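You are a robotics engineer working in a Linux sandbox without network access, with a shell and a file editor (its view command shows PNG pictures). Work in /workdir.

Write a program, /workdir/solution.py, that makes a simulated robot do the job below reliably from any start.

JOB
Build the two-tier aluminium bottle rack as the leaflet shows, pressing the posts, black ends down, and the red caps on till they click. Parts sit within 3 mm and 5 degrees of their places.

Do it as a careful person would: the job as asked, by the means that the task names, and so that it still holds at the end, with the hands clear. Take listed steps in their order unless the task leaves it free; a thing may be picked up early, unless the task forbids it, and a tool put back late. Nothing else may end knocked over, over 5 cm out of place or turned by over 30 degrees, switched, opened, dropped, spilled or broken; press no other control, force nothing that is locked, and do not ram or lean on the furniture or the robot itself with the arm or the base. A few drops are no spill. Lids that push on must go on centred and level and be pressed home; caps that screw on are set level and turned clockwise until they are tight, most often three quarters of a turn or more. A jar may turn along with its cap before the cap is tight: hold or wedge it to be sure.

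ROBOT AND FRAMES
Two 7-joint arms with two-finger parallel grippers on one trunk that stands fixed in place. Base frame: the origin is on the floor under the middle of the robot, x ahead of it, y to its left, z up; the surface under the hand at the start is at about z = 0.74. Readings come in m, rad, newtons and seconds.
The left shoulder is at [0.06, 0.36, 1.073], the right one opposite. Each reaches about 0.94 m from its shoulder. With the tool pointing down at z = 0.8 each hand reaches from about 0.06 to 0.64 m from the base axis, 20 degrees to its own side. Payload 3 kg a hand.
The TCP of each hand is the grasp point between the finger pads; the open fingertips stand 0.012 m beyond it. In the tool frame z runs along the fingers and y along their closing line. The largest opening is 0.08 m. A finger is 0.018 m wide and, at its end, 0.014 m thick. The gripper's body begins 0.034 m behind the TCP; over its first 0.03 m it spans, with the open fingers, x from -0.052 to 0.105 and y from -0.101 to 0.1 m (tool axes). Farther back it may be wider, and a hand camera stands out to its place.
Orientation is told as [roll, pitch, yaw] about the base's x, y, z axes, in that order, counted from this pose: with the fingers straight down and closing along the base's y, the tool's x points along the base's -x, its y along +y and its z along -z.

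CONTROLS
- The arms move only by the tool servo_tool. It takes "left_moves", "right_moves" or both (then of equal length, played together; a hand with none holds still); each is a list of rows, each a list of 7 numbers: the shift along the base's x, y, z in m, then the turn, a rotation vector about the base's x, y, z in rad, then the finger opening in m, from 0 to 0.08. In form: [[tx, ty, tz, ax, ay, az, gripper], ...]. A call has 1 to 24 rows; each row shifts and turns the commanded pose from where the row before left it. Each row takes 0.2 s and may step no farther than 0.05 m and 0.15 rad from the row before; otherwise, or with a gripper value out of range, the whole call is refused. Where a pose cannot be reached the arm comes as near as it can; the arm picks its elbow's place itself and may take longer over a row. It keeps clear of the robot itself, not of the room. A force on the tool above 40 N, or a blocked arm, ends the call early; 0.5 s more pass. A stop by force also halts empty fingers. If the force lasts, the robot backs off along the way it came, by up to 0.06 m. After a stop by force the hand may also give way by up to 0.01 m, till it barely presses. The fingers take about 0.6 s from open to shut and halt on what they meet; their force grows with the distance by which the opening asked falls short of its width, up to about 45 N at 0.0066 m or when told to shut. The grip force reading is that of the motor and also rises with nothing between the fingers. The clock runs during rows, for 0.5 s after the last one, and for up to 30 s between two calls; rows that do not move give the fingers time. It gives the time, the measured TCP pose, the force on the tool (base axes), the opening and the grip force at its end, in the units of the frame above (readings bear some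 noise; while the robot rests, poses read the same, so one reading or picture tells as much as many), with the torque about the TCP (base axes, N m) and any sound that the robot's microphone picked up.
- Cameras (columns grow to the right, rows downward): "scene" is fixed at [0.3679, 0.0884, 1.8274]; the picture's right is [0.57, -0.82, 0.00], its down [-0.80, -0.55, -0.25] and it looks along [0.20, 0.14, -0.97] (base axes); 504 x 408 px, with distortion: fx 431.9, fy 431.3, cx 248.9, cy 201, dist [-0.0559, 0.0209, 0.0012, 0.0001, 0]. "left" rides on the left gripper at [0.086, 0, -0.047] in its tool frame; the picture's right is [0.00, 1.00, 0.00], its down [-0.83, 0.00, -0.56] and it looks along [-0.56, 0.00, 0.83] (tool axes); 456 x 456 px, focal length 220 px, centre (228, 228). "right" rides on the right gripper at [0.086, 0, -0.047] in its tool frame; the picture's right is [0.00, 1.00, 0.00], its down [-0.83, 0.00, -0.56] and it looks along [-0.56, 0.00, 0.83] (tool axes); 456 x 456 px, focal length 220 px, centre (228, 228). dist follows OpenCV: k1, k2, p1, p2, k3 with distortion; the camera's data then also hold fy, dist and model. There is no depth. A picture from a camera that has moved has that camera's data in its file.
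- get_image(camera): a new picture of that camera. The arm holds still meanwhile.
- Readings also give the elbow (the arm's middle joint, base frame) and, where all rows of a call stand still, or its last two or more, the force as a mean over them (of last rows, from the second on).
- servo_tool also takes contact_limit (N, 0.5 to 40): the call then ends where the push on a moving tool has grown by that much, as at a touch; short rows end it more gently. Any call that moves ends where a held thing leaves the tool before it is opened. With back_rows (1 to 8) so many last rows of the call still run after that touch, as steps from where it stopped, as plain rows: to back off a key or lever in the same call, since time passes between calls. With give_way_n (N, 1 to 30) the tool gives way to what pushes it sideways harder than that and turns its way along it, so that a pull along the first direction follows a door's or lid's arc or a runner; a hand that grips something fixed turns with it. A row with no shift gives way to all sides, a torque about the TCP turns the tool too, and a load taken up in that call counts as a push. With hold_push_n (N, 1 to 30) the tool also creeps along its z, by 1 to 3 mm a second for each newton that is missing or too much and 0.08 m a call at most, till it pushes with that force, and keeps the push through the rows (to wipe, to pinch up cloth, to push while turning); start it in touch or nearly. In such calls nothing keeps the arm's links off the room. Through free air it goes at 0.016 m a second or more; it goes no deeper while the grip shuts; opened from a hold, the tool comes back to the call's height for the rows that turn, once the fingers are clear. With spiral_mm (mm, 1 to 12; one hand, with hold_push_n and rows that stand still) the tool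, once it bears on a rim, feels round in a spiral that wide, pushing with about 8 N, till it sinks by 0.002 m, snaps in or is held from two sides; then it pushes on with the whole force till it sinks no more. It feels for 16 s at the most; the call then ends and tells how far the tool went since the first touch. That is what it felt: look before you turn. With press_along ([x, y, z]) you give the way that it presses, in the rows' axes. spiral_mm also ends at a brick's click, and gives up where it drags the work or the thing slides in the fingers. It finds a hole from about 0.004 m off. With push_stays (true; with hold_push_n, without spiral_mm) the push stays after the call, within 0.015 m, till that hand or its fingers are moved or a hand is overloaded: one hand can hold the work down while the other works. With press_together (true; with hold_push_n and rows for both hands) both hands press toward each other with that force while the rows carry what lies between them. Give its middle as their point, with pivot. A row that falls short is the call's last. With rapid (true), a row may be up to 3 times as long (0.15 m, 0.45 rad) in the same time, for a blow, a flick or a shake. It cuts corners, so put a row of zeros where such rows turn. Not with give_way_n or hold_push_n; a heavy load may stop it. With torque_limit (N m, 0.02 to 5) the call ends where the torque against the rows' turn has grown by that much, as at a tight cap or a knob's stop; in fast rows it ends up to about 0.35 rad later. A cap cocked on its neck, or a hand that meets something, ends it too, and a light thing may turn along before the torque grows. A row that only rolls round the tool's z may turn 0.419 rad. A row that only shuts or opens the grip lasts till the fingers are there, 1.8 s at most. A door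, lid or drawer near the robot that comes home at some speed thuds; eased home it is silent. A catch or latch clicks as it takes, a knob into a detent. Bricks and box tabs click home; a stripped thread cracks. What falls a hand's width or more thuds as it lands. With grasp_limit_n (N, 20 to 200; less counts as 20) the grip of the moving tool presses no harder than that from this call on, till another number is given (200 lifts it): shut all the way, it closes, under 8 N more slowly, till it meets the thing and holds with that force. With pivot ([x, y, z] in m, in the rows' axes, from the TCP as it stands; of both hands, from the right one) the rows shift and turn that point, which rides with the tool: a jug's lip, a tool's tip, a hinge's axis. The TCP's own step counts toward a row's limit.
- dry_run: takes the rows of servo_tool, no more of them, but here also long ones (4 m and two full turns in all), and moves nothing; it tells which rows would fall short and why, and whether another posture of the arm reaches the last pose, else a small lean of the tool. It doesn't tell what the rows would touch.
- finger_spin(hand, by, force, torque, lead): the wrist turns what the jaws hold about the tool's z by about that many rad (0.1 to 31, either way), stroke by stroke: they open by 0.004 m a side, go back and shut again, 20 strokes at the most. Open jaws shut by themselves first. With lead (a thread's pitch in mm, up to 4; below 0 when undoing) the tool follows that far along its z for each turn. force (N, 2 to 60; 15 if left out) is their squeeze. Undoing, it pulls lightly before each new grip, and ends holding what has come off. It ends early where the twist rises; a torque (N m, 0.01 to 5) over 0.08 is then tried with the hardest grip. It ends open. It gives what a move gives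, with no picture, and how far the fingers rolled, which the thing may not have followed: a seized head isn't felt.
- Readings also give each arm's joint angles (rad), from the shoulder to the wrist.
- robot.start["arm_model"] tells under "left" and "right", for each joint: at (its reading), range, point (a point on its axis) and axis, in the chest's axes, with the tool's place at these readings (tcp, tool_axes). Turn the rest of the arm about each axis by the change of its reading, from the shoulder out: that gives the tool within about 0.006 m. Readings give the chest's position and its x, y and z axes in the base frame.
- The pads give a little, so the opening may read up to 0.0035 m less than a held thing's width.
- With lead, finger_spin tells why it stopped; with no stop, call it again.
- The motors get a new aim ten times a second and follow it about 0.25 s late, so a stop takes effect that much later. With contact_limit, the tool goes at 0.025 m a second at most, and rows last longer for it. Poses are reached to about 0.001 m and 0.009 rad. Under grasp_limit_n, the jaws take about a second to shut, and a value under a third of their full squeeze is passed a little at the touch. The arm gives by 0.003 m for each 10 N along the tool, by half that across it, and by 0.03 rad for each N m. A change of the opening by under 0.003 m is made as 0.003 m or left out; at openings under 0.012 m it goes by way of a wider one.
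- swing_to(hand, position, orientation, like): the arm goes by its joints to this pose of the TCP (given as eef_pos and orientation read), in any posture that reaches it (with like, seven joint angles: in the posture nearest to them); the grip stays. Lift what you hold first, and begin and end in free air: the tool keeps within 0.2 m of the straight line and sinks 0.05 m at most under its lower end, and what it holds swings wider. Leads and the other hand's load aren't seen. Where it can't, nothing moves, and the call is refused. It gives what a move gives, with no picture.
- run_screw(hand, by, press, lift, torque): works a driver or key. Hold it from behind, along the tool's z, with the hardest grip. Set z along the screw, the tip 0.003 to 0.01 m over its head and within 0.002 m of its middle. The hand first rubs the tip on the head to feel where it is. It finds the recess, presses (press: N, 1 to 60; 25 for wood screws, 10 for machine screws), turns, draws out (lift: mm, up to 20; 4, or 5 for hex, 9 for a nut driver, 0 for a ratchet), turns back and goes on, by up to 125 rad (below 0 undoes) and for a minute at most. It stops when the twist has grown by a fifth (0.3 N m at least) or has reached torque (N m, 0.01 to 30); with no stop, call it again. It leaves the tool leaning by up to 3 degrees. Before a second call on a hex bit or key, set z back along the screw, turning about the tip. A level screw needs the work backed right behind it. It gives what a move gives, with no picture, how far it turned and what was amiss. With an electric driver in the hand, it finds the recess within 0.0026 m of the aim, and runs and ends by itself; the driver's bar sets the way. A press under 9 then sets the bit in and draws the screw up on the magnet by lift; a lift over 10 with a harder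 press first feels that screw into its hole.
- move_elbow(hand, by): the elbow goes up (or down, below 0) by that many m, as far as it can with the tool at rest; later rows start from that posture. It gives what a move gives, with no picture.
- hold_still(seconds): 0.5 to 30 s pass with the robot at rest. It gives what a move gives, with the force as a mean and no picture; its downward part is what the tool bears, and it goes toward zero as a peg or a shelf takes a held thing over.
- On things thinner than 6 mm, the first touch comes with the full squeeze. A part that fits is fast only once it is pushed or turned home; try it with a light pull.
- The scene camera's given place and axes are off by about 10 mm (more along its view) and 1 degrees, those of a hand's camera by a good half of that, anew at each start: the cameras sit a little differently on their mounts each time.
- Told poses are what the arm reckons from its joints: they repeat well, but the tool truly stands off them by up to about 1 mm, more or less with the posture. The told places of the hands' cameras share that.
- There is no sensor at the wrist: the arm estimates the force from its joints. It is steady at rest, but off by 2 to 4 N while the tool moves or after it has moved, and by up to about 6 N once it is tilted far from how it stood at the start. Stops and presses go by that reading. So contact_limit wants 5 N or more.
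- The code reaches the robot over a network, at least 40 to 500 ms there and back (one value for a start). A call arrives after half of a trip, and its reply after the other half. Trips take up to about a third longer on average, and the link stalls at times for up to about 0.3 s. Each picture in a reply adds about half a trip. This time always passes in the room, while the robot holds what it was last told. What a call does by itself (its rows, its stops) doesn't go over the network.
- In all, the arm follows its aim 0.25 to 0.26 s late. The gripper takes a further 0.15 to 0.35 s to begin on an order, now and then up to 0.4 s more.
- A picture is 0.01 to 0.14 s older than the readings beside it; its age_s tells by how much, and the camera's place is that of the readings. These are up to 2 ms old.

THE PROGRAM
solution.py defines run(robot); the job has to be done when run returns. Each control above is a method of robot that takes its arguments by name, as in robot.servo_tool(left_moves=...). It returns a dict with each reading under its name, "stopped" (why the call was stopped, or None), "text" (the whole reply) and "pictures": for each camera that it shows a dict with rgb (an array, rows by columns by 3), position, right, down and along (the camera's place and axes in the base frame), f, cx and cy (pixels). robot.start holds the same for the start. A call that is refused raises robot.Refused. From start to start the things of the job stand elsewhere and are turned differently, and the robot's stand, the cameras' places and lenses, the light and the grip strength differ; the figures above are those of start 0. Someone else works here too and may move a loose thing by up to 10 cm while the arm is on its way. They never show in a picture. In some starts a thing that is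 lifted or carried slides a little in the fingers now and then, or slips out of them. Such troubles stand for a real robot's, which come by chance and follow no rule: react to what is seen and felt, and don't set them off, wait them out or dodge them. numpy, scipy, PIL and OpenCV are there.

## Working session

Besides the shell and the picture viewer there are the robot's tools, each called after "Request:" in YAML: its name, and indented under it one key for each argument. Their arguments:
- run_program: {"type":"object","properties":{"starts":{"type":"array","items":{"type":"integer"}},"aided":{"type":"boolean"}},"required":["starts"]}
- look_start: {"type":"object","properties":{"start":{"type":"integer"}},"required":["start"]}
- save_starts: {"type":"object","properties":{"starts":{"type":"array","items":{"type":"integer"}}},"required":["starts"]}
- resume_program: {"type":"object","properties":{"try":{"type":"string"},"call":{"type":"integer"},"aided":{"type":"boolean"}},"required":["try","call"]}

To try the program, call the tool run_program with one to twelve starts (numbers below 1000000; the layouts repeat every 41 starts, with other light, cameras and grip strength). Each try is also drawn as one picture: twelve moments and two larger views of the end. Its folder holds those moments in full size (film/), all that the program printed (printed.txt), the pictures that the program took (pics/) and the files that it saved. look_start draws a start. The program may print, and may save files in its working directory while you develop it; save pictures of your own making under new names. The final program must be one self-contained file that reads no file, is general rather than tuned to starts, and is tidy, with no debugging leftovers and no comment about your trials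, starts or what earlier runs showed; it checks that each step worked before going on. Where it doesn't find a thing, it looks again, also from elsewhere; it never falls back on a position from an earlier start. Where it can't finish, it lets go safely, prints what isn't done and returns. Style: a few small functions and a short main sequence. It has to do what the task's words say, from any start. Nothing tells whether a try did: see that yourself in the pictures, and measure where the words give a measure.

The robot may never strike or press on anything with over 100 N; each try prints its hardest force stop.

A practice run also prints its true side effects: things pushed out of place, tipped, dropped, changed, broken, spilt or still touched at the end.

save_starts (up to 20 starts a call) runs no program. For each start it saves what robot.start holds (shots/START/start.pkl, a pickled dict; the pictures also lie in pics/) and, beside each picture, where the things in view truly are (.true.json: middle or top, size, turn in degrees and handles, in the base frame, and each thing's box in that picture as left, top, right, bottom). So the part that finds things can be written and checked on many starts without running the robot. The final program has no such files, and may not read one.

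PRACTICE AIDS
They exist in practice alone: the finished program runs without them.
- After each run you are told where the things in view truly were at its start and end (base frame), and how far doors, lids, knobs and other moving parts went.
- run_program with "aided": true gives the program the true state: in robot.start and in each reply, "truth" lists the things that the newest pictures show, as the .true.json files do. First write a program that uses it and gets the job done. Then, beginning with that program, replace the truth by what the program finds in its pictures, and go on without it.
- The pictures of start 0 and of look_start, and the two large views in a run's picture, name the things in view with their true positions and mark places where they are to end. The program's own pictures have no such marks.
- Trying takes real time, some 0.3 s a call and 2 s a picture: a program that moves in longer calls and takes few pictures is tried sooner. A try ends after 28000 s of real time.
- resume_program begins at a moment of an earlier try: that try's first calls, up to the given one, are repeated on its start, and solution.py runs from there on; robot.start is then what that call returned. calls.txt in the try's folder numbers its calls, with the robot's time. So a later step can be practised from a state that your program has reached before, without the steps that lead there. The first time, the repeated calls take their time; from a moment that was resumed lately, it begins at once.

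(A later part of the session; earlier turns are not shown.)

```bash
cd /workdir && cat src/c_view.py src/d_fit.py src/e_hand.py
```

```text
# ---------------------------------------------------------------- pictures

TONES = np.array([[1 / 3, 0.25, 0.2], [1 / 3, 0.0, -0.4], [1 / 3, -0.25, 0.2]], np.float32)
ANGLES = 12


def finger_boxes(gap):
    """What the fingers and the gripper's body fill, in the tool frame."""
    spans = [(10, 0, 15, -10, 11), (10, 0, 18, -15, -10), (11, 2, 22, -22, -15), (12, 6, 28, -45, -22)]
    boxes = [np.array([[-34, -102, -100], [34, 102, -33]]) * MM]
    for side, (width, inner, outer, back, front) in itertools.product((-1, 1), spans):
        near, far = sorted(side * (gap / 2 + reach * MM) for reach in (inner, outer))
        boxes.append([[-width * MM, near, back * MM], [width * MM, far, front * MM]])
    return np.array(boxes)


def blocked(points, eye, boxes):
    """Which points lie behind one of the boxes as seen from the eye (all in the boxes' frame)."""
    rays = eye - points
    rays[np.abs(rays) < 1e-9] = 1e-9
    hidden = np.zeros(len(points), bool)
    for low, high in boxes:
        first, second = (low - points) / rays, (high - points) / rays
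        enter, leave = np.minimum(first, second).max(1), np.maximum(first, second).min(1)
        hidden |= (enter < leave) & (leave > 0) & (enter < 1)
    return hidden


class View:
    """A picture of a hand camera, with the pose and opening of that hand."""

    def __init__(self, picture, tool, gap, mount):
        axes = np.array([picture["right"], picture["down"], picture["along"]], float).T
        self.told = pose(picture["position"], axes=Rotation.from_matrix(axes).as_matrix())
        self.camera = self.told @ mount
        self.focal = picture["f"]
        self.centre = np.array([picture["cx"], picture["cy"]]) - 0.5
        self.rgb = np.asarray(picture["rgb"], np.float32)
        self.tones = self.rgb @ TONES
        self.smooth = cv2.GaussianBlur(self.tones, (0, 0), 0.6)
        self.size = np.array(self.rgb.shape[1::-1])
        self.tool, self.gap = tool, gap
        grey = self.smooth[..., 0]
        self.grain = max(0.35, 1.5 * float(np.median(np.abs(grey[:, 2:] - grey[:, :-2]))) / 2)
        self.maps, self.colours = {}, None

    def project(self, points):
        """Pixels and depths of points given in the base frame."""
        local = (points - self.camera[:3, 3]) @ self.camera[:3, :3]
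        depth = np.maximum(local[..., 2], 1e-3)
        return local[..., :2] / depth[..., None] * self.focal + self.centre, depth

    def inside(self, pixels):
        return ((pixels > 4) & (pixels < self.size - 5)).all(-1)

    def shows(self, points, others):
        """Which points are in the picture and hidden neither by the fingers nor by the (shape, pose) pairs."""
        pixels, depth = self.project(points)
        seen = self.inside(pixels) & (depth > 0.02)
        for boxes, frame in [(finger_boxes(self.gap), self.tool)] + [(s.boxes, f) for s, f in others]:
            back = inverse(frame)
            seen[seen] = ~blocked(apply(back, points[seen]), apply(back, self.camera[:3, 3]), boxes)
        return seen

    def sample(self, image, pixels):
        flat = pixels.reshape(len(pixels), -1, 2).astype(np.float32)
        values = cv2.remap(image, flat, None, cv2.INTER_LINEAR, borderMode=cv2.BORDER_REPLICATE)
        return values.reshape(pixels.shape[:-1] + image.shape[2:])

    def normals(self, points, directions):
        """Pixels of edge points, and the edges' unit normals in the picture."""
        pixels, _ = self.project(points)
        along = self.project(points + directions * 1e-4)[0] - pixels
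        along /= np.linalg.norm(along, axis=-1, keepdims=True) + 1e-12
        return pixels, np.stack([-along[..., 1], along[..., 0]], -1)

    def nearest_edges(self, pixels, normals, spread):
        """For each pixel, the offset along its normal to the likeliest edge, and that edge's clearness."""
        steps = np.arange(-np.ceil(2.5 * spread) - 1.5, np.ceil(2.5 * spread) + 1.6, 0.5)
        line = pixels[:, None] + steps[:, None] * normals[:, None]
        along = normals[:, None, ::-1] * (1, -1)
        profile = sum(self.sample(self.smooth, line + shift * along) for shift in (-2, -1, 0, 1, 2)) / 5
        slope = np.linalg.norm(profile[:, 2:] - profile[:, :-2], axis=2)
        before, here, after = slope[:, :-2], slope[:, 1:-1], slope[:, 2:]
        clear = here ** 2 / (here ** 2 + (4 * self.grain) ** 2) * ((here >= before) & (here > after))
        merit = clear * here ** 0.25 * np.exp(-0.5 * (steps[2:-2] / spread) ** 2)
        best = np.arange(len(pixels)), merit.argmax(1)
        bend = np.minimum(before[best] - 2 * here[best] + after[best], -1e-6)
        return steps[2:-2][best[1]] + 0.25 * np.clip((before[best] - after[best]) / bend, -1, 1), clear[best]

    def edge_maps(self, blur):
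        """For each direction, how near each pixel lies to a clear edge across it (0 to 1)."""
        if 0 not in self.maps:
            u, v = np.meshgrid(np.arange(-6, 7), np.arange(-6, 7))
            slopes, crests = [], []
            for angle in np.arange(ANGLES) * np.pi / ANGLES:
                across, along = u * np.cos(angle) + v * np.sin(angle), v * np.cos(angle) - u * np.sin(angle)
                kernel = across * np.exp(-0.5 * (across / 0.9) ** 2 - 0.5 * (along / 2.6) ** 2)
                slope = np.linalg.norm(cv2.filter2D(self.tones, -1, kernel / (kernel * across).sum()), axis=2)
                beside = [cv2.warpAffine(slope, np.float32([[1, 0, s * np.cos(angle)], [0, 1, s * np.sin(angle)]]),
                                         tuple(self.size)) for s in (-1, 1)]
                slopes.append(slope)
                crests.append(slope >= np.maximum(*beside))
            slopes = np.array(slopes)
            floor = max(4 * np.median(slopes), 0.8)
            clear = slopes ** 4 / (slopes ** 4 + floor ** 4) * (slopes > 0.7 * slopes.max(0))
            self.maps[0] = (clear * np.array(crests)).astype(np.float32)
        if blur not in self.maps:
            maps = np.array([np.minimum(cv2.GaussianBlur(m, (0, 0), blur) * blur * 2.5, 1) for m in self.maps[0]])
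            maps = np.concatenate([maps, maps.max(0, keepdims=True)])
            maps[:, [0, -1], :] = maps[:, :, [0, -1]] = 0.25
            self.maps[blur] = maps
        return self.maps[blur]

    def fill(self, image, boxes, frame, rim):
        """Marks the pixels that the boxes cover, and a rim of pixels round them."""
        for box in boxes:
            pixels, depths = self.project(apply(frame, box_corners([box])))
            if depths.min() > 0.005:
                hull = cv2.convexHull(np.rint(pixels).astype(np.int32))
                cv2.fillConvexPoly(image, hull, 1)
                cv2.polylines(image, [hull], True, 1, 2 * rim + 1)
        return image

    def without(self, things):
        """A copy for a search: with maps of the colours, and blind to the fingers and to these known things."""
        view, blank = copy.copy(self), np.zeros(self.size[::-1], np.uint8)
        fingers = self.fill(blank.copy(), finger_boxes(self.gap)[1:], self.tool, 1)
        edges, known = fingers.copy(), [fingers.copy() for _ in (METAL, BLACK, RED)]
        for shape, frame in things:
            points = apply(frame, shape.points)
            pixels, depths = self.project(points[self.shows(points, things)])
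            for pixel, depth in zip(np.rint(pixels).astype(int).tolist(), depths):
                cv2.circle(edges, pixel, int(np.clip(0.0022 * self.focal / depth, 2, 4)), 1, -1)
            for colour in (BLACK, RED):
                self.fill(known[colour], shape.boxes[shape.colours == colour], frame, 2)
        self.edge_maps(2)
        view.maps = {0: np.where(edges, np.float32(0.03), self.maps[0])}
        rgb = cv2.GaussianBlur(self.rgb, (0, 0), 1.5) / np.percentile(self.rgb, 80, axis=(0, 1)).astype(np.float32)
        red, green, blue = np.log(rgb + 0.03).transpose(2, 0, 1)
        grey, dark = 1 / (1 + ((red - blue) / 0.33) ** 6), 1 / (1 + (rgb.mean(2) / 0.42) ** 6)
        spots = [cv2.morphologyEx(image, cv2.MORPH_TOPHAT, np.ones((91, 91)))
                 for image in (grey * dark, np.clip((red - green - 0.3) / 0.3, 0, 1))]
        view.colours = np.where(known, np.float32(0.2), [grey * (1 - dark), *spots])
        view.colours[:, [0, -1], :] = view.colours[:, :, [0, -1]] = 0.2
        return view

    def locate(self, points, local):
        """For many poses in the camera's frame, the points' bearings, and the rows and columns where they show."""
        x, y, z = (local[:, :, :3] @ points.T.astype(np.float32) + local[:, :, 3:]).transpose(1, 0, 2)
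        x, y = x / np.maximum(z, 1e-3), y / np.maximum(z, 1e-3)
        column = np.clip(x * self.focal + self.centre[0] + 0.5, 0, self.size[0] - 1).astype(int)
        row = np.clip(y * self.focal + self.centre[1] + 0.5, 0, self.size[1] - 1).astype(int)
        return x, y, row, column

    def match(self, shape, chosen, poses, blur):
        """For many poses at once, how well edge points lie on edges, plain faces on none, and colours agree."""
        maps = self.edge_maps(blur)
        local = (inverse(self.camera) @ poses)[:, :3].astype(np.float32)
        x, y, row, column = self.locate(shape.points[chosen], local)
        dx, dy, dz = (local[:, :, :3] @ shape.directions[chosen].T.astype(np.float32)).transpose(1, 0, 2)
        angle = np.rint(np.arctan2(x * dz - dx, dy - y * dz) * (ANGLES / np.pi)).astype(int) % ANGLES
        score = maps[angle, row, column].mean(1)
        if len(shape.plain):
            score -= 0.4 * maps[-1][self.locate(shape.plain, local)[2:]].mean(1)
        if self.colours is not None:
            points, colours = shape.paint
            score += 0.5 * (self.colours[(colours, *self.locate(points, local)[2:])].mean(1) - 1)
        return score


# ---------------------------------------------------------------- finding a shape in pictures

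def leeway(across, height, tilt, turn):
    """How unsure a pose is, as six standard deviations."""
    return np.array([across, across, height, tilt, tilt, turn])


def visible(shape, frame, view, others, most=None):
    """Numbers of the shape's edge points that the view should show."""
    chosen = np.flatnonzero(view.shows(apply(frame, shape.points), [(shape, frame), *others]))
    if most and len(chosen) > most:
        chosen = chosen[np.linspace(0, len(chosen) - 1, most).astype(int)]
    return chosen


def sweep(shape, view, middle, reach, period, count, step=0.007):
    """The best few poses on a grid of shifts (up to reach in x and y) and turns about the upright."""
    shifts = np.array(list(itertools.product(*(np.arange(-r, r + step / 2, step) for r in reach))))
    radius = np.linalg.norm(shape.points - shape.points.mean(0), axis=1).max()
    depth = np.linalg.norm(middle[:3, 3] - view.camera[:3, 3])
    blur = float(np.clip(np.round(0.7 * step / depth * view.focal), 2, 8))
    found = []
    for yaw in np.linspace(0, period, int(np.ceil(period / min(1.6 * step / radius, 0.26))), endpoint=False):
        frame = nudged(middle, np.array([0, 0, 0, 0, 0, yaw]))
        eye = apply(inverse(frame), view.camera[:3, 3])
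        chosen = np.flatnonzero(~blocked(shape.points, eye, shape.boxes))
        chosen = chosen[np.linspace(0, len(chosen) - 1, 90).astype(int)]
        poses = np.tile(frame, (len(shifts), 1, 1))
        poses[:, :2, 3] += shifts
        scores = view.match(shape, chosen, poses, blur)
        found += [(scores[i], poses[i]) for i in np.argsort(-scores)[:count]]
    best = []
    for _, frame in sorted(found, key=lambda item: -item[0]):
        if len(best) < count and all(np.abs(frame - other)[:3].dot([0.7 * radius] * 3 + [1]).max() > 2.2 * step
                                     for other in best):
            best.append(frame)
    return best


def settle(shape, frame, views, spread, others=(), blurs=(5, 3, 3, 2, 1.5), axes=np.eye(3), tries=500):
    """Improves a rough pose by shrinking random steps (spread, in the given axes); gives its score too."""
    random, score = np.random.default_rng(0), 0.0
    mean, cover, start = np.zeros(6), np.diag(spread ** 2), frame
    turn_to_base = np.kron(np.eye(2), axes)
    for blur in blurs:
        steps = np.vstack([mean, random.multivariate_normal(mean, cover, tries, check_valid="ignore")])
        moves = steps @ turn_to_base.T
        poses = np.tile(start, (len(steps), 1, 1))
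        poses[:, :3, :3] = Rotation.from_rotvec(moves[:, 3:]).as_matrix() @ start[:3, :3]
        poses[:, :3, 3] += moves[:, :3]
        seen = [(view, visible(shape, frame, view, others, 160)) for view in views]
        seen = [(view, chosen) for view, chosen in seen if len(chosen) > 20]
        if not seen:
            return 0.0, start
        scores = np.average([view.match(shape, chosen, poses, blur) for view, chosen in seen], axis=0,
                            weights=[len(chosen) for _, chosen in seen])
        scores -= 0.002 * ((steps / spread) ** 2).sum(1)
        elite = np.argsort(-scores)[:16]
        mean, cover = steps[elite[:4]].mean(0), 1.3 * np.cov(steps[elite].T) + np.diag((0.04 * spread) ** 2)
        score, frame = scores[elite[0]], poses[elite[0]]
    return score, frame


def refine(shape, frame, views, spread, others=(), expected=None, axes=np.eye(3), windows=(2.5, 2, 1.5, 1.2, 1, 1)):
    """Fits the pose to the nearest edges, to a fraction of a pixel; also gives the share of edges that agree."""
    expected = frame if expected is None else expected
    turn_to_base = np.kron(np.eye(2), axes)
    prior = turn_to_base @ np.diag(spread ** -2.0) @ turn_to_base.T
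    support = 0.0
    for window in windows:
        normal_matrix, right_side, agree = prior.copy(), prior @ difference(expected, frame), []
        for view in views:
            chosen = visible(shape, frame, view, others)
            if len(chosen) < 10:
                continue
            points = apply(frame, shape.points[chosen])
            pixels, normals = view.normals(points, shape.directions[chosen] @ frame[:3, :3].T)
            offsets, clear = view.nearest_edges(pixels, normals, window)
            by_shift = np.stack([((view.project(points + 1e-5 * e)[0] - pixels) * normals).sum(1) / 1e-5
                                 for e in np.eye(3)], 1)
            slopes = np.hstack([by_shift, np.cross(points - frame[:3, 3], by_shift)])
            weights = clear / (1 + (offsets / (0.6 * window)) ** 2) ** 2
            normal_matrix += slopes.T @ (slopes * weights[:, None])
            right_side += slopes.T @ (weights * offsets)
            agree.append(clear * np.exp(-0.5 * (offsets / 0.9) ** 2))
        if not agree:
            return 0.0, frame
        support = float(np.concatenate(agree).mean())
        frame = nudged(frame, np.linalg.solve(normal_matrix, right_side))
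    return support, frame


def follow(shape, frame, view, spreads, others, axes=np.eye(3)):
    """The fit near a known pose; each wider spread has to give a clearly better one to be believed."""
    fits = [refine(shape, frame, [view], spreads[0], others, frame, axes)]
    for rank, spread in enumerate(spreads):
        rough = settle(shape, frame, [view], spread, others, axes=axes)[1]
        support, found = refine(shape, rough, [view], spread, others, frame, axes)
        log("   tier", round(support, 2), np.round(np.kron(np.eye(2), axes.T) @ difference(found, frame) * 1000, 1))  #dev
        fits.append((support - 0.07 * rank, found))
    return max(fits, key=lambda fit: fit[0])


def best_fits(shape, seeds, views, spread, others=(), keep=4):
    """Follows up rough poses; gives the best few as (support, pose), the best first."""
    rough = sorted((settle(shape, seed, views, spread, others) for seed in seeds), key=lambda item: -item[0])
    fits = []
    for _, frame in rough[:keep]:
        _, frame = settle(shape, frame, views, spread / 2, others, (2, 2, 1.5, 1.5))
        fits.append(refine(shape, frame, views, spread, others))
    return sorted(fits, key=lambda item: -item[0])


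# ---------------------------------------------------------------- a hand

CAMERA_PLACE, CAMERA_AXIS = np.array([0.086, 0, -0.047]), np.array([-0.56, 0, 0.83])
HAND_BULK = MM * np.array([[[-33, -101, -110], [33, 101, -34]], [[-52, -101, -110], [-33, 101, -44]],
                           [[33, -25, -110], [90, 25, -42]], [[90, -25, -110], [105, 25, -52]],
                           [[-50, -50, -260], [50, 50, -110]]])


def looking_at(point, distance, yaw, pitch):
    """The tool pose from which the camera sees the point in the middle of its picture."""
    tool = tool_pose((0, 0, 0), yaw, pitch)
    tool[:3, 3] = point - apply(tool, CAMERA_PLACE + distance * CAMERA_AXIS)
    return tool


class Hand:
    """One arm: its moves, its fingers and its camera."""

    def __init__(self, robot, name):
        self.robot, self.name = robot, name
        self.side = 1 if name == "left" else -1
        self.shoulder = np.array(robot.start["chest position"]) + robot.start["arm_model"][name]["point"][0]
        self.mount = np.eye(4)
        self.part = self.in_hand = None
        self.seen, self.sounds = False, ""
        self.read(robot.start)
        self.aim, self.opening = self.tool, min(self.gap, 0.08)

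    def read(self, reply):
        roll, pitch, yaw = reply[self.name + "_orientation"]
        self.tool = tool_pose(reply[self.name + "_eef_pos"], yaw, pitch, roll)
        self.gap, self.joints = reply[self.name + "_finger_gap"], reply[self.name + "_joint angles"]
        self.stopped = reply["stopped"] or ""
        self.sounds += reply.get("heard") or ""

    def holds(self):
        return self.gap > 3 * MM

    def bearing(self, tool):
        out = tool[..., :3, 3] - self.shoulder
        return np.arctan2(out[..., 1], out[..., 0])

    def wrist_turn(self, tool):
        """How far the wrist is turned from the middle of its range, and the yaw of that middle."""
        middle = self.bearing(tool) - self.side * np.pi / 4
        return wrapped(yaw_of(tool) - middle), middle

    def wrist(self, tool):
        """Where the forearm ends."""
        along = tool[..., :3, 2]
        out = tool[..., :3, 3] - 0.207 * along - self.shoulder
        across = out - along * (out * along).sum(-1, keepdims=True)
        return self.shoulder + out - 0.088 * across / np.linalg.norm(across, axis=-1, keepdims=True)

    def stretch(self, tool):
        return np.linalg.norm(self.wrist(tool) - self.shoulder, axis=-1)

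    def reaches(self, tool):
        return (np.abs(self.stretch(tool) - 0.488) < 0.218) & (np.abs(self.wrist_turn(tool)[0]) < 2.55)

    def boxes(self, tool, opening):
        """What fingers, hand and wrist fill, in the tool frame."""
        wrist = apply(inverse(tool), self.wrist(tool))
        return np.concatenate([finger_boxes(opening)[1:], HAND_BULK, [[wrist - 0.05, wrist + 0.05]]])

    def between(self, start, goal, step, turn_step=0.125):
        """Poses along a straight line; the wrist turns the way that its range allows."""
        yaws = [sum(self.wrist_turn(frame)) for frame in (start, goal)]
        leans = [pose(yaw=-yaw) @ pose(axes=frame[:3, :3]) for yaw, frame in zip(yaws, (start, goal))]
        lean, shift = difference(leans[1], leans[0]), goal[:3, 3] - start[:3, 3]
        turn = np.hypot(yaws[1] - yaws[0], np.linalg.norm(lean))
        count = int(max(1, np.ceil(np.linalg.norm(shift) / step), np.ceil(turn / turn_step)))
        return [pose(start[:3, 3] + t * shift, (1 - t) * yaws[0] + t * yaws[1]) @ nudged(leans[0], t * lean)
                for t in np.arange(1, count + 1) / count]

    def track(self, goals, step, turn_step=0.125):
        poses = [self.aim]
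        for goal in goals:
            poses += self.between(poses[-1], goal, step, turn_step)
        return poses

    def rows(self, track):
        rows = [[*map(float, difference(b, a)), float(self.opening)] for a, b in zip(track, track[1:])]
        return {self.name + "_moves": rows}

    def can_follow(self, *goals):
        """Asks the robot whether the arm would get through these poses."""
        return "fall short" not in self.robot.dry_run(**self.rows(self.track(goals, 1.0, 1.5)))["text"]

    def move(self, *goals, step=0.04, rest=0, **options):
        """Goes through the goals; tells whether it got to the last without a stop."""
        track = self.track(goals, step)
        track += [track[-1]] * rest
        for first in range(0, len(track) - 1, 24):
            leg = track[first:first + 25]
            self.read(self.robot.servo_tool(**self.rows(leg), **options))
            distance, angle = gaps(self.tool, leg[-1])
            log(f"  move {self.name} {fmt(self.tool)} err {np.round(difference(self.tool, leg[-1]) * 1000, 1)} gap {self.gap}", options or "", self.robot.extra(self.name))  #dev
            arrived = not self.stopped and distance < 0.004 and angle < 0.04
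            self.aim = nudged(leg[-1], 0.25 * difference(self.tool, leg[-1])) if arrived else self.tool
            if self.part and not self.holds():
                raise Trouble(f"the {self.part.name} left the fingers")
            if not arrived and (self.stopped or first + 25 >= len(track) or distance > 0.02):
                return False
        return True

    def go(self, *goals, step=0.04):
        """A move through free air, which has to arrive."""
        if self.move(*goals, step=step):
            return
        if self.stopped or gaps(self.tool, goals[-1])[0] > 0.03 or not self.move(goals[-1], step=step):
            raise Trouble(f"the {self.name} hand did not get where it should")

    def grip(self, opening):
        self.opening = float(np.clip(opening, 0, 0.08))
        self.move(self.aim, rest=1)

    def unwind(self):
        """Brings the arm back to its plain posture, elbow up, about the tool where it is."""
        like = [float(self.bearing(self.tool)), 0.3, 0.0, 2.0, 0.0, 0.9, float(self.bearing(self.tool))]
        with contextlib.suppress(self.robot.Refused):
            self.read(self.robot.swing_to(hand=self.name, position=self.tool[:3, 3].tolist(),
                                          orientation=[0.0, 0.0, float(yaw_of(self.tool))], like=like))
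            self.aim = self.tool
            log("  unwind", self.name, self.joints)  #dev

    def look(self):
        picture = self.robot.get_image(camera=self.name)["pictures"][self.name]
        view = View(picture, self.tool, self.gap, self.mount)
        self.robot.keep(view, self)  #dev
        return view
```

```bash
cd /workdir && cat src/f_bench.py src/g_survey.py src/h_plan.py
```

```text
# ---------------------------------------------------------------- what stands on the table, and the ways round it

class Part:
    def __init__(self, shape, frame, name=None):
        self.shape, self.frame, self.name = shape, frame, name or KINDS[shape].name
        self.strayed = self.clicked = False

    def points(self):
        return apply(self.frame, self.shape.skin)

    def middle(self):
        return apply(self.frame, self.shape.middle)


class Bench:
    """The hands, the loose parts, the missing ones, and the rack as far as it is built."""

    def __init__(self, robot):
        self.robot = robot
        self.left, self.right = self.hands = Hand(robot, "left"), Hand(robot, "right")
        self.loose, self.missing, self.built = [], [], []
        self.rack = self.tray = None

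    def add_to_rack(self, shape, place):
        self.built.append((shape, place))
        self.rack.shape = Shape([shape.placed(place) for shape, place in self.built])

    def lose(self, part):
        """Notes that the part has to be looked for."""
        if part in self.loose:
            self.loose.remove(part)
        if part not in self.missing:
            self.missing.append(part)

    def resting(self, without=None):
        return [part for part in self.loose + [self.rack, self.tray] if part and part is not without]

    def things(self, without=None):
        """The (shape, pose) of everything known, held parts too."""
        held = [(hand.part.shape, hand.tool @ hand.in_hand) for hand in self.hands if hand.part not in (None, without)]
        return [(part.shape, part.frame) for part in self.resting(without)] + held

    def obstacles(self, without=None):
        return np.concatenate([np.zeros((0, 3))] + [part.points() for part in self.resting(without)])

    def leaflet_stand(self):
        """Points on the room that the leaflet takes, leaning behind the tray and to its left."""
        x, y = self.tray.frame[:2, 3]
        return np.array([(x + 0.14 + 0.2 * up, y + along, TABLE + up)
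                         for up in np.arange(0, 0.3, 0.02) for along in np.arange(0, 0.48, 0.02)])


def lowest(boxes, frame):
    return frame[2, 3] + (boxes * frame[2, :3]).min(1).sum(1).min()


def within(boxes, points, margin):
    """Which of the points come within the margin of one of the boxes."""
    return ((points[:, None] > boxes[:, 0] - margin) & (points[:, None] < boxes[:, 1] + margin)).all(2).any(1)


def lift_needed(boxes, frame, points, margin):
    """How far the frame has to rise for its boxes to be above and clear of the points by the margin."""
    boxes, up = boxes + [[-margin], [margin]], np.where(np.abs(frame[2, :3]) < 1e-6, 1e-6, frame[2, :3])
    middles, halves = apply(frame, boxes.mean(1)), (boxes[:, 1] - boxes[:, 0]) / 2 @ np.abs(frame[:3, :3]).T
    points = points[(np.abs(points[:, :2] - frame[:2, 3]) < (np.abs(middles - frame[:3, 3]) + halves).max(0)[:2]).all(1)]
    near = (np.abs(points[:, :1] - middles[:, 0]) < halves[:, 0]) & (np.abs(points[:, 1:2] - middles[:, 1]) < halves[:, 1])
    point, box = np.nonzero(near)
    spans = (apply(inverse(frame), points[point])[:, None] - boxes[box]) / up
    enter, leave = spans.min(1).max(1), spans.max(1).min(1)
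    return leave[enter < leave].max(initial=-1)


def has_room(hand, tool, opening, obstacles, floor):
    """Whether the hand can come straight down to this pose."""
    boxes = hand.boxes(tool, opening)
    return lowest(boxes, tool) > floor + 3 * MM and lift_needed(boxes, tool, obstacles, 2 * MM) < 0


def route(bench, hand, goal):
    """Poses that lead up and across to above the goal, high enough to clear what is near the way."""
    corners = [hand.aim.copy(), goal.copy()]
    for frame in corners if gaps(*corners)[0] > 0.2 else []:
        frame[0, 3] = min(frame[0, 3], 0.7)
    way = [frame.copy() for frame in hand.track(corners + [goal], 0.025 if hand.part else 0.035)]
    for tool in way[1:-1]:
        bearing = hand.bearing(tool)
        tool[:2, 3] -= max(hand.stretch(tool) - 0.69, 0) * np.array([np.cos(bearing), np.sin(bearing)])
    margin, floor = (0.018, TABLE + 0.04) if hand.part else (0.03, TABLE + 0.125)
    obstacles, heights = bench.obstacles(), []
    for tool in way:
        bulks = [(hand.boxes(tool, max(hand.gap, hand.opening)), tool)]
        bulks += [(hand.part.shape.boxes, tool @ hand.in_hand)] if hand.part else []
        lifts = [max(lift_needed(*bulk, obstacles, margin), floor - lowest(*bulk)) for bulk in bulks]
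        heights.append(tool[2, 3] + max(lifts if hand.part else lifts + [0]))
    heights = np.max([heights, [hand.aim[2, 3]] + heights[:-1], heights[1:] + [goal[2, 3]]], axis=0)
    heights = np.minimum(np.maximum.accumulate(heights), np.maximum.accumulate(heights[::-1])[::-1])
    for tool, height in zip(way, heights):
        tool[2, 3] = height
    return way


def travel(bench, hand, goal):
    """Up, across and down to the goal."""
    way = route(bench, hand, goal)
    for leg in (way[:1], way[1:], [goal]):
        leg = [frame for frame, before in zip(leg, [hand.aim] + leg) if max(gaps(frame, before)) > 2e-3]
        if leg:
            hand.go(*leg, step=0.03 if hand.part else 0.045)


def park(bench, hand):
    """Takes the hand out of the way, and its arm back to the plain posture."""
    goal = tool_pose((0.52, hand.side * 0.5, TABLE + 0.32))
    if gaps(goal, hand.tool)[0] > 0.02:
        travel(bench, hand, goal)
    if abs(hand.joints[2]) > 0.6:
        hand.unwind()


def take_turn(bench, hand):
    park(bench, bench.right if hand is bench.left else bench.left)
    if abs(hand.joints[2]) > 0.9:
        park(bench, hand)


# ---------------------------------------------------------------- looking round

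def overview(bench, hand, x, y):
    """A picture from high above the point."""
    poses = [looking_at(np.array([x, y, TABLE]), 0.39, 0.0, pitch) for pitch in (0.25, 0.1, -0.05, -0.2)]
    travel(bench, hand, next((tool for tool in poses if hand.reaches(tool)), poses[-1]))
    return hand.look()


def scan(bench, hand, shape, height, spots, period, spread, enough, known=()):
    """Looks from above at one spot after another, till it sees the shape somewhere new."""
    for x, y in spots:
        view = overview(bench, hand, x, y)
        seeds = sweep(shape, view, pose((x, y, height)), (0.19, 0.25), period, 24 if shape is SHELF else 10)
        for support, frame in best_fits(shape, seeds, [view], spread, keep=8):
            whole = view.inside(view.project(apply(frame, shape.points))[0]).mean() > 0.85
            log("scan", round(support, 2), fmt(frame), whole)  #dev
            if support > enough and whole and all(gaps(frame, other)[0] > 0.06 for other in known):
                return frame
    raise Trouble("a part could not be found")


def calibrate(bench, hand, part, middle):
    """Looks at the part from several sides and works out how the camera truly sits on the hand."""
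    sightings = []
    for yaw, pitch in ((0, 0.5), (0.9, 0.15), (0, -0.15), (-1.3, 0.1), (-2.3, 0.35), (-1.2, 0.55)):
        tool = looking_at(apply(part.frame, middle), 0.26, hand.side * yaw, pitch)
        if hand.reaches(tool):
            travel(bench, hand, tool)
            view = hand.look()
            spread = leeway(0.009, 0.007, 0.015, 0.015)
            support, frame = best_fits(part.shape, [part.frame], [view], spread)[0]
            log("calib", round(support, 2), fmt(frame))  #dev
            if support > 0.45:
                sightings.append((view.told, inverse(view.camera) @ frame))
    if len(sightings) < 3:
        raise Trouble("the hand camera could not be calibrated")
    level = pose(part.frame[:3, 3], yaw_of(part.frame))

    def misfit(values):
        mount, frame = nudged(np.eye(4), values[:6]), nudged(level, values[6:])
        errors = [difference(told @ mount @ seen, frame) / leeway(4e-4, 4e-4, 0.002, 0.002) for told, seen in sightings]
        return np.concatenate(errors + [values[:6] / leeway(0.008, 0.008, 0.015, 0.015), values[9:11] / 0.002])

    values = least_squares(misfit, np.zeros(12), x_scale=1e-3, loss="soft_l1").x
    hand.mount, part.frame = nudged(np.eye(4), values[:6]), nudged(level, values[6:])
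    log("mount", np.round(values[:6] * 1000, 1), fmt(part.frame), "\n", np.round(misfit(values)[:-8].reshape(-1, 6), 1))  #dev


def survey(bench):
    """Finds the tray's parts, the base frame and the shelves."""
    steady = leeway(0.006, 0.006, 0.01, 0.05)
    bench.loose, bench.tray = [], None
    take_turn(bench, bench.right)
    spots = [(0.7, -0.1), (0.6, -0.25), (0.62, 0.05), (0.45, -0.1)]
    tray = Part(FULL_TRAY, scan(bench, bench.right, FULL_TRAY, TABLE + 4 * MM, spots, 2 * np.pi, steady, 0.42), "tray")
    bench.loose = [tray]
    calibrate(bench, bench.right, tray, np.array([0, -0.07, 0.02]))
    bench.loose = [Part(shape, tray.frame @ pose((x * MM, y * MM, 0))) for shape, x, y in TRAY_PLACES]
    bench.tray = Part(TRAY, tray.frame, "tray")
    take_turn(bench, bench.left)
    spots = [(0.65, 0.22), (0.5, 0.25), (0.72, 0.35), (0.45, 0.05)]
    base = Part(BASE, scan(bench, bench.left, BASE, TABLE, spots, np.pi, steady, 0.5))
    bench.loose.append(base)
    calibrate(bench, bench.left, base, 0.02 * UP)
    spots = [(0.55, 0.52), (0.76, 0.55), (0.65, 0.65), (0.75, 0.42), (0.45, 0.4)]
    for first in range(2):
        known = [part.frame for part in bench.loose if part.shape is SHELF]
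        frame = scan(bench, bench.left, SHELF, TABLE + 0.012, spots[first:] + spots[:first], np.pi,
                     leeway(0.007, 0.007, 0.08, 0.05), 0.55, known)
        bench.loose.append(Part(SHELF, frame))


# ---------------------------------------------------------------- choosing a grasp

# grasp: the tool in the part's frame once it is held; skew: how the open hand is turned off that, for reach or room
Plan = namedtuple("Plan", "hand grasp skew goal width opening")
SKEWS = [X * 0] + [axis * angle for axis in (X, Z) for angle in (0.1, -0.1, 0.2, -0.2, 0.35, -0.35, 0.5, -0.5)]
SKEWS += [Z * 0.7, Z * -0.7] + [X * roll + Z * yaw for roll in (0.25, -0.25) for yaw in (0.3, -0.3)]


def grasps(part):
    """Tool poses in the part's frame that come from above as it now lies, each with its cost and width."""
    upright = part.frame[2, :3]
    for rank, (at, closing, width) in enumerate(KINDS[part.shape].grips):
        if abs(upright @ closing) > 0.75:
            continue
        top = max((side * axis for axis in (X, Y, Z) for side in (1, -1) if not axis @ closing), key=upright.dot)
        for across, pitch in itertools.product((closing, -closing), np.arange(-10, 13) / 10):
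            axes = np.array([np.cross(top, across), across, -top]).T @ turned(Y * pitch)[:3, :3]
            ways = [top, -axes[:, 2]] if abs(pitch) > 0.45 else [top]
            for lift, way in [(0, top), *itertools.product((5.5, 8.5, 12), ways)]:
                yield 0.15 * rank + 0.05 * lift + 30 * width, pose(at + lift * MM * way, axes=axes), width


def strain(hand, tools, most_lean=1.25):
    """How awkward these tool poses are for the hand; without end where it can't take them."""
    lean = np.arccos(np.clip(-tools[..., 2, 2], -1, 1))
    cost = 5 * lean + 5 * lean ** 2 + 0.3 * np.abs(yaw_of(tools)) + 0.2 * np.abs(hand.wrist_turn(tools)[0])
    able = hand.reaches(tools) & hand.reaches(raised(tools, 0.06)) & (lean < most_lean)
    return np.where(able, cost + 0.75 * (hand.side > 0), np.inf)


def pads_fit(shape, grasp, width):
    """Whether the shut fingers and the hand are clear of the rest of the part."""
    points = apply(inverse(grasp), shape.skin)
    return not (within(HAND_BULK, points, 3 * MM).any() or within(finger_boxes(width + 4 * MM)[1:], points, MM).any())


def plan_grasp(bench, part, goals, most_lean):
    """The plainest grasp with reach and room both at the part and at one of the goals, or None."""
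    if not goals:
        return None
    costs, poses, widths = map(np.array, zip(*grasps(part)))
    skews = np.array([turned(skew) for skew in SKEWS])
    starts, ends = part.frame @ poses @ skews[:, None], np.array(goals)[:, None] @ poses
    end_costs = np.array([strain(hand, ends, most_lean) for hand in bench.hands])
    totals = np.array([strain(hand, starts) for hand in bench.hands]) + end_costs.min(1, keepdims=True)
    totals += costs + 40 * np.linalg.norm(SKEWS, axis=1, keepdims=True)
    others = np.vstack([bench.obstacles(without=part), bench.leaflet_stand()])

    @cache
    def surroundings(goal=None):
        points = apply(part.frame if goal is None else goals[goal], part.shape.skin)
        return np.vstack([others, points]), points[:, 2].min()

    @cache
    def best_goal(h, n):
        order = [goal for goal in np.argsort(end_costs[h, :, n])[:5] if np.isfinite(end_costs[h, goal, n])]
        order = (goal for goal in order if has_room(bench.hands[h], ends[goal, n], widths[n] + 9 * MM, *surroundings(goal)))
        return next(order, None) if pads_fit(part.shape, poses[n], widths[n]) else None

    for h, s, n in zip(*np.unravel_index(np.argsort(totals, axis=None)[:np.isfinite(totals).sum()], totals.shape)):
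        hand, goal = bench.hands[h], best_goal(h, n)
        for opening in [] if goal is None else widths[n] + np.array([14, 9, 24, 36] if s else [14, 9]) * MM:
            if opening <= 0.08 and has_room(hand, starts[s, n], opening, *surroundings()):
                return Plan(hand, poses[n], skews[s], goals[goal], widths[n], opening)
    return None


def free_places(bench, part, up):
    """Poses of the part with this side up, on the barest bit of the table that each hand reaches with ease."""
    x, y = bench.tray.frame[:2, 3]
    spots = np.array(list(itertools.product(np.arange(0.37, x - 0.05, 0.02), np.arange(y - 0.16, y + 0.35, 0.02))))
    obstacles = bench.obstacles(without=part)
    room = np.minimum(KDTree(obstacles[:, :2]).query(spots)[0], 0.17)
    tip = pose(axes=Rotation.align_vectors([UP], [up])[0].as_matrix()) @ pose(-part.shape.middle)
    height, places = TABLE - apply(tip, part.shape.points)[:, 2].min(), []
    for hand in bench.hands:
        stretch = np.linalg.norm(spots - hand.shoulder[:2], axis=1)
        spot = spots[np.argmax(room - 0.1 * np.abs(stretch - 0.52) - np.maximum(stretch - 0.65, 0))]
        places += [pose((*spot, height), yaw) @ tip for yaw in np.arange(12) * np.pi / 6]
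    return [place for place in places if lift_needed(part.shape.boxes, place, obstacles, 0.012) < 0]


def better_sides(part):
    """Sides to turn up, the best first; a cap may be let go on a slant, from which it settles."""
    now = part.frame[2, :3]
    for up in (Z, X, Y, -X, -Y, -Z):
        yield up
        if part.shape is CAP and abs(now @ up) < 0.5:
            yield up + 0.45 * now
```

```bash
cd /workdir && cat src/i_work.py src/j_seek.py
```

```text
# ---------------------------------------------------------------- taking and setting down

STANDING = [leeway(0.002, 0.0005, 0.003, 0.02), leeway(0.007, 0.0005, 0.003, 0.06), leeway(0.006, 0.001, 0.1, 0.1)]
LEANING = [leeway(0.002, 0.002, 0.025, 0.02), leeway(0.007, 0.004, 0.06, 0.05)]
BUILT = [leeway(0.002, 0.001, 0.002, 0.012), leeway(0.006, 0.001, 0.002, 0.05)]
PLACED = [leeway(0.001, 0.001, 0.015, 0.015), leeway(0.003, 0.005, 0.06, 0.04)]
HELD = [np.array([across, sideways, down, 0.006, swing, 0.008]) for across, sideways, down, swing
        in ((0.003, 0.001, 0.0003, 0.012), (0.003, 0.001, 0.002, 0.05), (0.007, 0.001, 0.005, 0.15))]


def enough(shape):
    """The share of its edges that a part shows where it truly is; those of black or crowded shapes are faint."""
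    return 0.52 if shape in KINDS and shape is not JOINT else 0.35


def relocate(bench, part, view, spreads):
    """Updates the part's pose from the view; it has to be about where it was."""
    others = bench.things(without=part)
    support, frame = follow(part.shape, part.frame, view, spreads, others)
    log("relocate", part.name, round(support, 2), fmt(frame), np.round(difference(frame, part.frame) * 1000, 1))  #dev
    bench.robot.overlay(view, [(part.shape, frame)], others)  #dev
    bench.robot.note("relocate", view=view, kind=part.name, frame=frame, others=others)  #dev
    if support < enough(part.shape):
        bench.lose(part)
        raise Trouble(f"the {part.name} is not where it was")
    part.frame = frame


def check_hold(bench, hand, view):
    """Updates how the part sits in the fingers; small changes after the first sight are averaged."""
    part, axes = hand.part, hand.tool[:3, :3]
    others = bench.things(without=part)
    pivot = pose(hand.in_hand[:3, :3].T @ hand.in_hand[:3, 3])
    shape, frame = Shape([part.shape.placed(pivot)]), hand.tool @ hand.in_hand @ inverse(pivot)
    support, found = follow(shape, frame, view, HELD, others, axes)
    log("hold", round(support, 2), np.round(np.kron(np.eye(2), axes.T) @ difference(found, frame) * 1000, 1))  #dev
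    bench.robot.overlay(view, [(shape, found)], others)  #dev
    bench.robot.note("hold", view=view, kind=part.name, frame=found @ pivot, others=others)  #dev
    if support > enough(part.shape):
        distance, angle = gaps(found, frame)
        gain = 0.6 if hand.seen and distance < 1.5 * MM and angle < 0.025 else 1
        hand.in_hand, hand.seen = inverse(hand.tool) @ nudged(frame, gain * difference(found, frame)) @ pivot, True


def approach(bench, part, plan, replan):
    """Brings a hand over the part and looks at it, till a grasp stands; gives that plan."""
    for _ in range(4):
        hand, tool = plan.hand, part.frame @ plan.grasp @ plan.skew
        log("PICK", part.name, hand.name, fmt(plan.grasp), np.round(difference(plan.skew, np.eye(4))[3:], 2), plan.opening, "leans", round(lean_of(tool), 2), round(lean_of(plan.goal @ plan.grasp), 2), "goal", fmt(plan.goal))  #dev
        take_turn(bench, hand)
        hand.opening = plan.opening
        travel(bench, hand, raised(tool, 0.045))
        relocate(bench, part, hand.look(), LEANING if part.strayed or part.shape is SHELF else STANDING)
        if gaps(part.frame @ plan.grasp @ plan.skew, tool)[0] < 0.004:
            return plan
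        plan = replan() or plan
    raise Trouble(f"the {part.name} can't be seen clearly")


def pick(bench, part, plan):
    """From above the part: takes it and lifts it clear."""
    hand, tool, skew = plan.hand, part.frame @ plan.grasp @ plan.skew, gaps(plan.skew, np.eye(4))[1]
    hand.go(raised(tool, 0.03))
    if hand.move(tool, step=0.005, contact_limit=8) or gaps(hand.tool, tool)[0] < 0.003:
        hand.grip(0)
    if hand.opening or not hand.holds() or abs(hand.gap - plan.width) > (3 + 20 * skew) * MM:
        hand.grip(plan.opening)
        bench.lose(part)
        raise Trouble(f"the fingers missed the {part.name}")
    bench.loose.remove(part)
    hand.part, hand.seen, hand.sounds = part, False, ""
    hand.in_hand = inverse(plan.grasp) if skew else inverse(hand.tool) @ part.frame
    hand.go(raised(hand.aim, 0.025 + 0.13 * lean_of(plan.skew)), step=0.008)
    check_hold(bench, hand, hand.look())


def release(bench, hand):
    """Opens the fingers and draws them off; gives the part, which counts as loose."""
    part, hand.part = hand.part, None
    part.frame, part.clicked = hand.tool @ hand.in_hand, "snap" in hand.sounds
    bench.loose.append(part)
    hand.grip(hand.gap + 10 * MM)
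    hand.go(raised(hand.aim, 0.05), step=0.015)
    return part


def push(hand, tool, force):
    """Straight down to this pose, or till the force is met; gives the way that is left."""
    hand.move(raised(tool, -(4 + 0.5 * force) * MM), step=0.002 if force < 10 else 0.001, contact_limit=force)
    log("LEFT TO GO", np.round(difference(hand.tool, tool) * 1000, 1))  #dev
    return difference(hand.tool, tool)[2]


def set_down(bench, hand, goal):
    """Puts the held part on the table; gives it."""
    travel(bench, hand, raised(goal, 0.035) @ inverse(hand.in_hand))
    check_hold(bench, hand, hand.look())
    hand.go(raised(goal, 0.012 if hand.seen else 0.03) @ inverse(hand.in_hand))
    push(hand, goal @ inverse(hand.in_hand), 6)
    return release(bench, hand)


def errands(bench, shape, goals):
    """What may be done to get such a part to the goals: (part, goals, the hand's lean there, whether that is all)."""
    parts = sorted((part for part in bench.loose if part.shape is shape), key=lambda part: part.frame[0, 3])
    for group in ([part for part in parts if part.strayed], [part for part in parts if not part.strayed]):
        for part in group:
            yield part, goals, 0.55, True
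        for part in group:
            for up in better_sides(part):
                yield part, free_places(bench, part, up), 1.0, False


def fetch(bench, shape, goals):
    """Takes up such a part for one of the goals, turning it over first where need be; gives the plan."""
    for _ in range(5):
        for part, places, lean, direct in errands(bench, shape, goals):
            plan = plan_grasp(bench, part, places, lean)
            if plan:
                break
        else:
            break
        plan = approach(bench, part, plan, lambda: plan_grasp(bench, part, places, lean))
        pick(bench, part, plan)
        if direct:
            return plan
        set_down(bench, plan.hand, plan.goal).strayed = True
        if not plan.hand.seen or np.abs(plan.goal[2, :3]).max() < 0.99:
            seek(bench, part)
    for part in [part for part in bench.loose if part.shape is shape]:
        bench.lose(part)
    raise Trouble(f"no {KINDS[shape].name} can be taken")


# ---------------------------------------------------------------- finding a part that has strayed

CUBE_TURNS = Rotation.create_group("O")


def nearest_hand(bench, point):
    return min(bench.hands, key=lambda hand: np.linalg.norm(point - hand.shoulder) + 0.08 * hand.side)


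def look_round(bench, point, distance):
    """Pictures of the point from above and from the sides, each from as near as there is room."""
    hand = nearest_hand(bench, point)
    take_turn(bench, hand)
    hand.opening, views = 0.08, []
    obstacles = np.vstack([bench.obstacles(), bench.leaflet_stand()])
    for yaw, pitch in ((1.3, 0.1), (0.5, -0.05), (-0.3, 0.45), (-1.2, 0.0), (-2.1, 0.3), (-3.0, 0.1)):
        for further, less in itertools.product(np.arange(0, 0.2, 0.03), (0, 0.2, -0.25, 0.4)):
            tool = looking_at(point, distance + further, hand.bearing(pose(point)) + hand.side * yaw, pitch - less)
            if hand.reaches(tool) and has_room(hand, raised(tool, -0.015), 0.08, obstacles, TABLE + 0.02):
                travel(bench, hand, tool)
                views.append(hand.look())
                break
    return views


def resting_poses(shape, places, tops, random):
    """Random poses in which the shape may lie at these places: mostly level, on the table or up on other things."""
    count = len(places)
    level = CUBE_TURNS[random.integers(24, size=count)] if shape.half[1] < 0.03 else Rotation.identity(count)
    lean = random.normal(size=(count, 3)) * random.choice([0, 0.12, 0.4], (count, 1))
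    turns = Rotation.from_rotvec(np.outer(random.uniform(0, 2 * np.pi, count), UP)) * Rotation.from_rotvec(lean) * level
    poses = np.tile(np.eye(4, dtype=np.float32), (count, 1, 1))
    poses[:, :3, :3] = turns.as_matrix()
    floors = TABLE + (tops - TABLE) * random.choice([0, 0, 0.1, 0.25, 0.5, 0.85, 1], count)
    poses[:, :3, 3] = np.column_stack([places, floors + np.abs(poses[:, 2, :3]) @ shape.half + 0.002])
    return poses


def distinct(poses, count, each):
    """The first poses of the list, no more than so many at each place."""
    found = []
    for frame in poses:
        if len(found) < count and sum(np.linalg.norm(frame[:3, 3] - other[:3, 3]) < 0.015 for other in found) < each:
            found.append(frame)
    return np.array(found)


def candidates(shape, views, obstacles, hint, scatters):
    """Rough poses of the part round the hint: random ones are scored in all views, and the better ones bred."""
    random = np.random.default_rng(0)
    centred = Shape([shape.placed(pose(-shape.middle))])
    chosen = random.permutation(len(shape.points))

    def cells(places):
        return tuple(np.clip(places[:, :2] * 100 + 100, 0, 199).astype(int).T)

    def scores(poses, blur, most):
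        sunk = TABLE - poses[:, 2, 3] - (poses[:, 2, :3] @ centred.points[chosen[:most]].T).min(1)
        poses[:, 2, 3] += np.maximum(sunk - MM, 0)
        return sum(view.match(centred, chosen[:most], poses, blur) for view in views)

    heights = np.full((200, 200), TABLE)
    np.maximum.at(heights, cells(obstacles), obstacles[:, 2])
    heights, poses = cv2.dilate(heights, np.ones((11, 11))), [pose(hint)]
    for scatter in scatters:
        middles, poses = distinct(poses, 10, 1)[:, :2, 3], []
        for _ in range(12):
            places = random.choice(middles, 20000) + random.normal(size=(20000, 2)) * scatter
            batch = resting_poses(centred, places, heights[cells(places)], random)
            poses.extend(batch[np.argsort(-scores(batch, 4, 30))[:120]])
        poses = np.array(poses)
        for blur, step, keep in ((4, 0.005, 700), (3, 0.004, 400), (3, 0.003, 200), (2, 0.002, 150), (2, 0.002, 100)):
            brood, noise = np.repeat(poses[:, None], 16, 1), random.normal(size=(len(poses), 15, 6)) * step
            turns = Rotation.from_rotvec(1.3 * noise[..., 3:].reshape(-1, 3) / (centred.half.sum() - centred.half))
            brood[:, 1:, :3, :3] = brood[:, 1:, :3, :3] @ turns.as_matrix().reshape(-1, 15, 3, 3)
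            brood[:, 1:, :3, 3] += noise[..., :3]
            merit = scores(brood.reshape(-1, 4, 4), blur, 80).reshape(-1, 16)
            order = np.argsort(-merit.max(1))[:keep]
            poses = brood[order, merit.argmax(1)[order]]
    return [frame.astype(float) @ pose(-shape.middle) for frame in distinct(poses, 9, 3)]


def best_candidate(bench, part, views, hint, scatters):
    """The score and pose at which the part best explains what is not known in the views."""
    others = bench.things(without=part)
    views = [view.without(others) for view in views]
    seeds = [part.frame] + candidates(part.shape, views, bench.obstacles(without=part), hint, scatters)
    return max((settle(part.shape, seed, views, play(part.shape), others, (2, 2, 1.5)) for seed in seeds),
               key=lambda fit: fit[0])


def play(shape):
    turn = 0.002 / shape.half.max()
    return leeway(0.002, 0.002, turn, turn)


def right_way_up(shape, frame, views, others):
    """Of the poses with the same outline, the one whose colours and inner edges agree best; and its support."""
    fits, coloured = [], [view.without(others) for view in views]
    for turn in CUBE_TURNS.as_matrix():
        if np.abs(np.abs(turn) @ shape.half - shape.half).max() < 2 * MM and (shape.half[1] < 0.03 or turn[2, 2] > 0.5):
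            seed = frame @ pose(shape.middle - turn @ shape.middle, axes=turn)
            score, seed = settle(shape, seed, coloured, play(shape) / 2, others, (2, 1.5), tries=200)
            support, found = refine(shape, seed, views, 2 * play(shape), others)
            shown = np.mean([len(visible(shape, found, view, others)) for view in views]) / len(shape.points)
            log("    way", np.round(found[2, :3], 2), round(score, 3), round(support, 3), round(shown, 2))  #dev
            fits.append((score + 2 * shown * (support - 0.35), support, found))
    return max(fits, key=lambda fit: fit[0])[1:]


def seek(bench, part):
    """Looks for the part round where it was, then all over the table; it counts as loose once it is found."""
    bench.lose(part)
    last, (x, y) = part.frame, bench.tray.frame[:2, 3]
    spots = [(x - dx, y + dy) for dx in (0.08, 0.3) for dy in (-0.12, 0.2, 0.5)]
    for spot in [part.middle()[:2]] + sorted(spots, key=lambda spot: np.linalg.norm(spot - last[:2, 3]))[:4]:
        hint = np.array([*spot, TABLE + 0.03])
        views = look_round(bench, hint, 0.26 + part.shape.half.max() / 2)
        score, frame = best_candidate(bench, part, views, hint, (0.08, 0.008)) if len(views) > 1 else (0, None)
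        log("SEEK far", part.name, len(views), round(score, 2), frame is not None and fmt(frame @ pose(part.shape.middle)))  #dev
        far = views  #dev
        if score < 0.22:
            bench.robot.case(bench, part, hint, far, [], frame)  #dev
            continue
        part.frame = frame
        bench.loose.append(part)
        try:
            views = look_round(bench, part.middle(), 0.12 + part.shape.half.max())
        finally:
            bench.loose.remove(part)
        score, frame = best_candidate(bench, part, views, part.middle(), (0.006,))
        support, frame = right_way_up(part.shape, frame, views, bench.things(without=part))
        log("SEEK near", len(views), round(score, 2), round(support, 2), fmt(frame @ pose(part.shape.middle)), np.round(frame[2, :3], 2))  #dev
        bench.robot.case(bench, part, hint, far, views, frame)  #dev
        if score > 0.22 and support > enough(part.shape):
            return take_in(bench, part, frame, last)
        part.frame = last
    print(f"The {part.name} can't be found.")


def take_in(bench, part, frame, last):
    """Notes where the part was found; what was thought to lie in the same room is missing now."""
    part.frame, part.strayed = frame, True
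    bench.missing.remove(part)
    if part is bench.rack:
        part.frame = pose((*frame[:2, 3], TABLE), yaw_of(last) + wrapped(yaw_of(frame) - yaw_of(last), np.pi))
        return
    for other in list(bench.loose):
        if within(part.shape.boxes, apply(inverse(frame) @ other.frame, other.shape.paint[0]), 0).mean() > 0.15:
            bench.lose(other)
    bench.loose.append(part)


def find_missing(bench):
    """Seeks the missing parts, the largest first."""
    sought = []
    while len(sought) < 8 and (parts := [part for part in bench.missing if part not in sought]):
        sought.append(max(parts, key=lambda part: part.shape.half.sum()))
        seek(bench, sought[-1])
```

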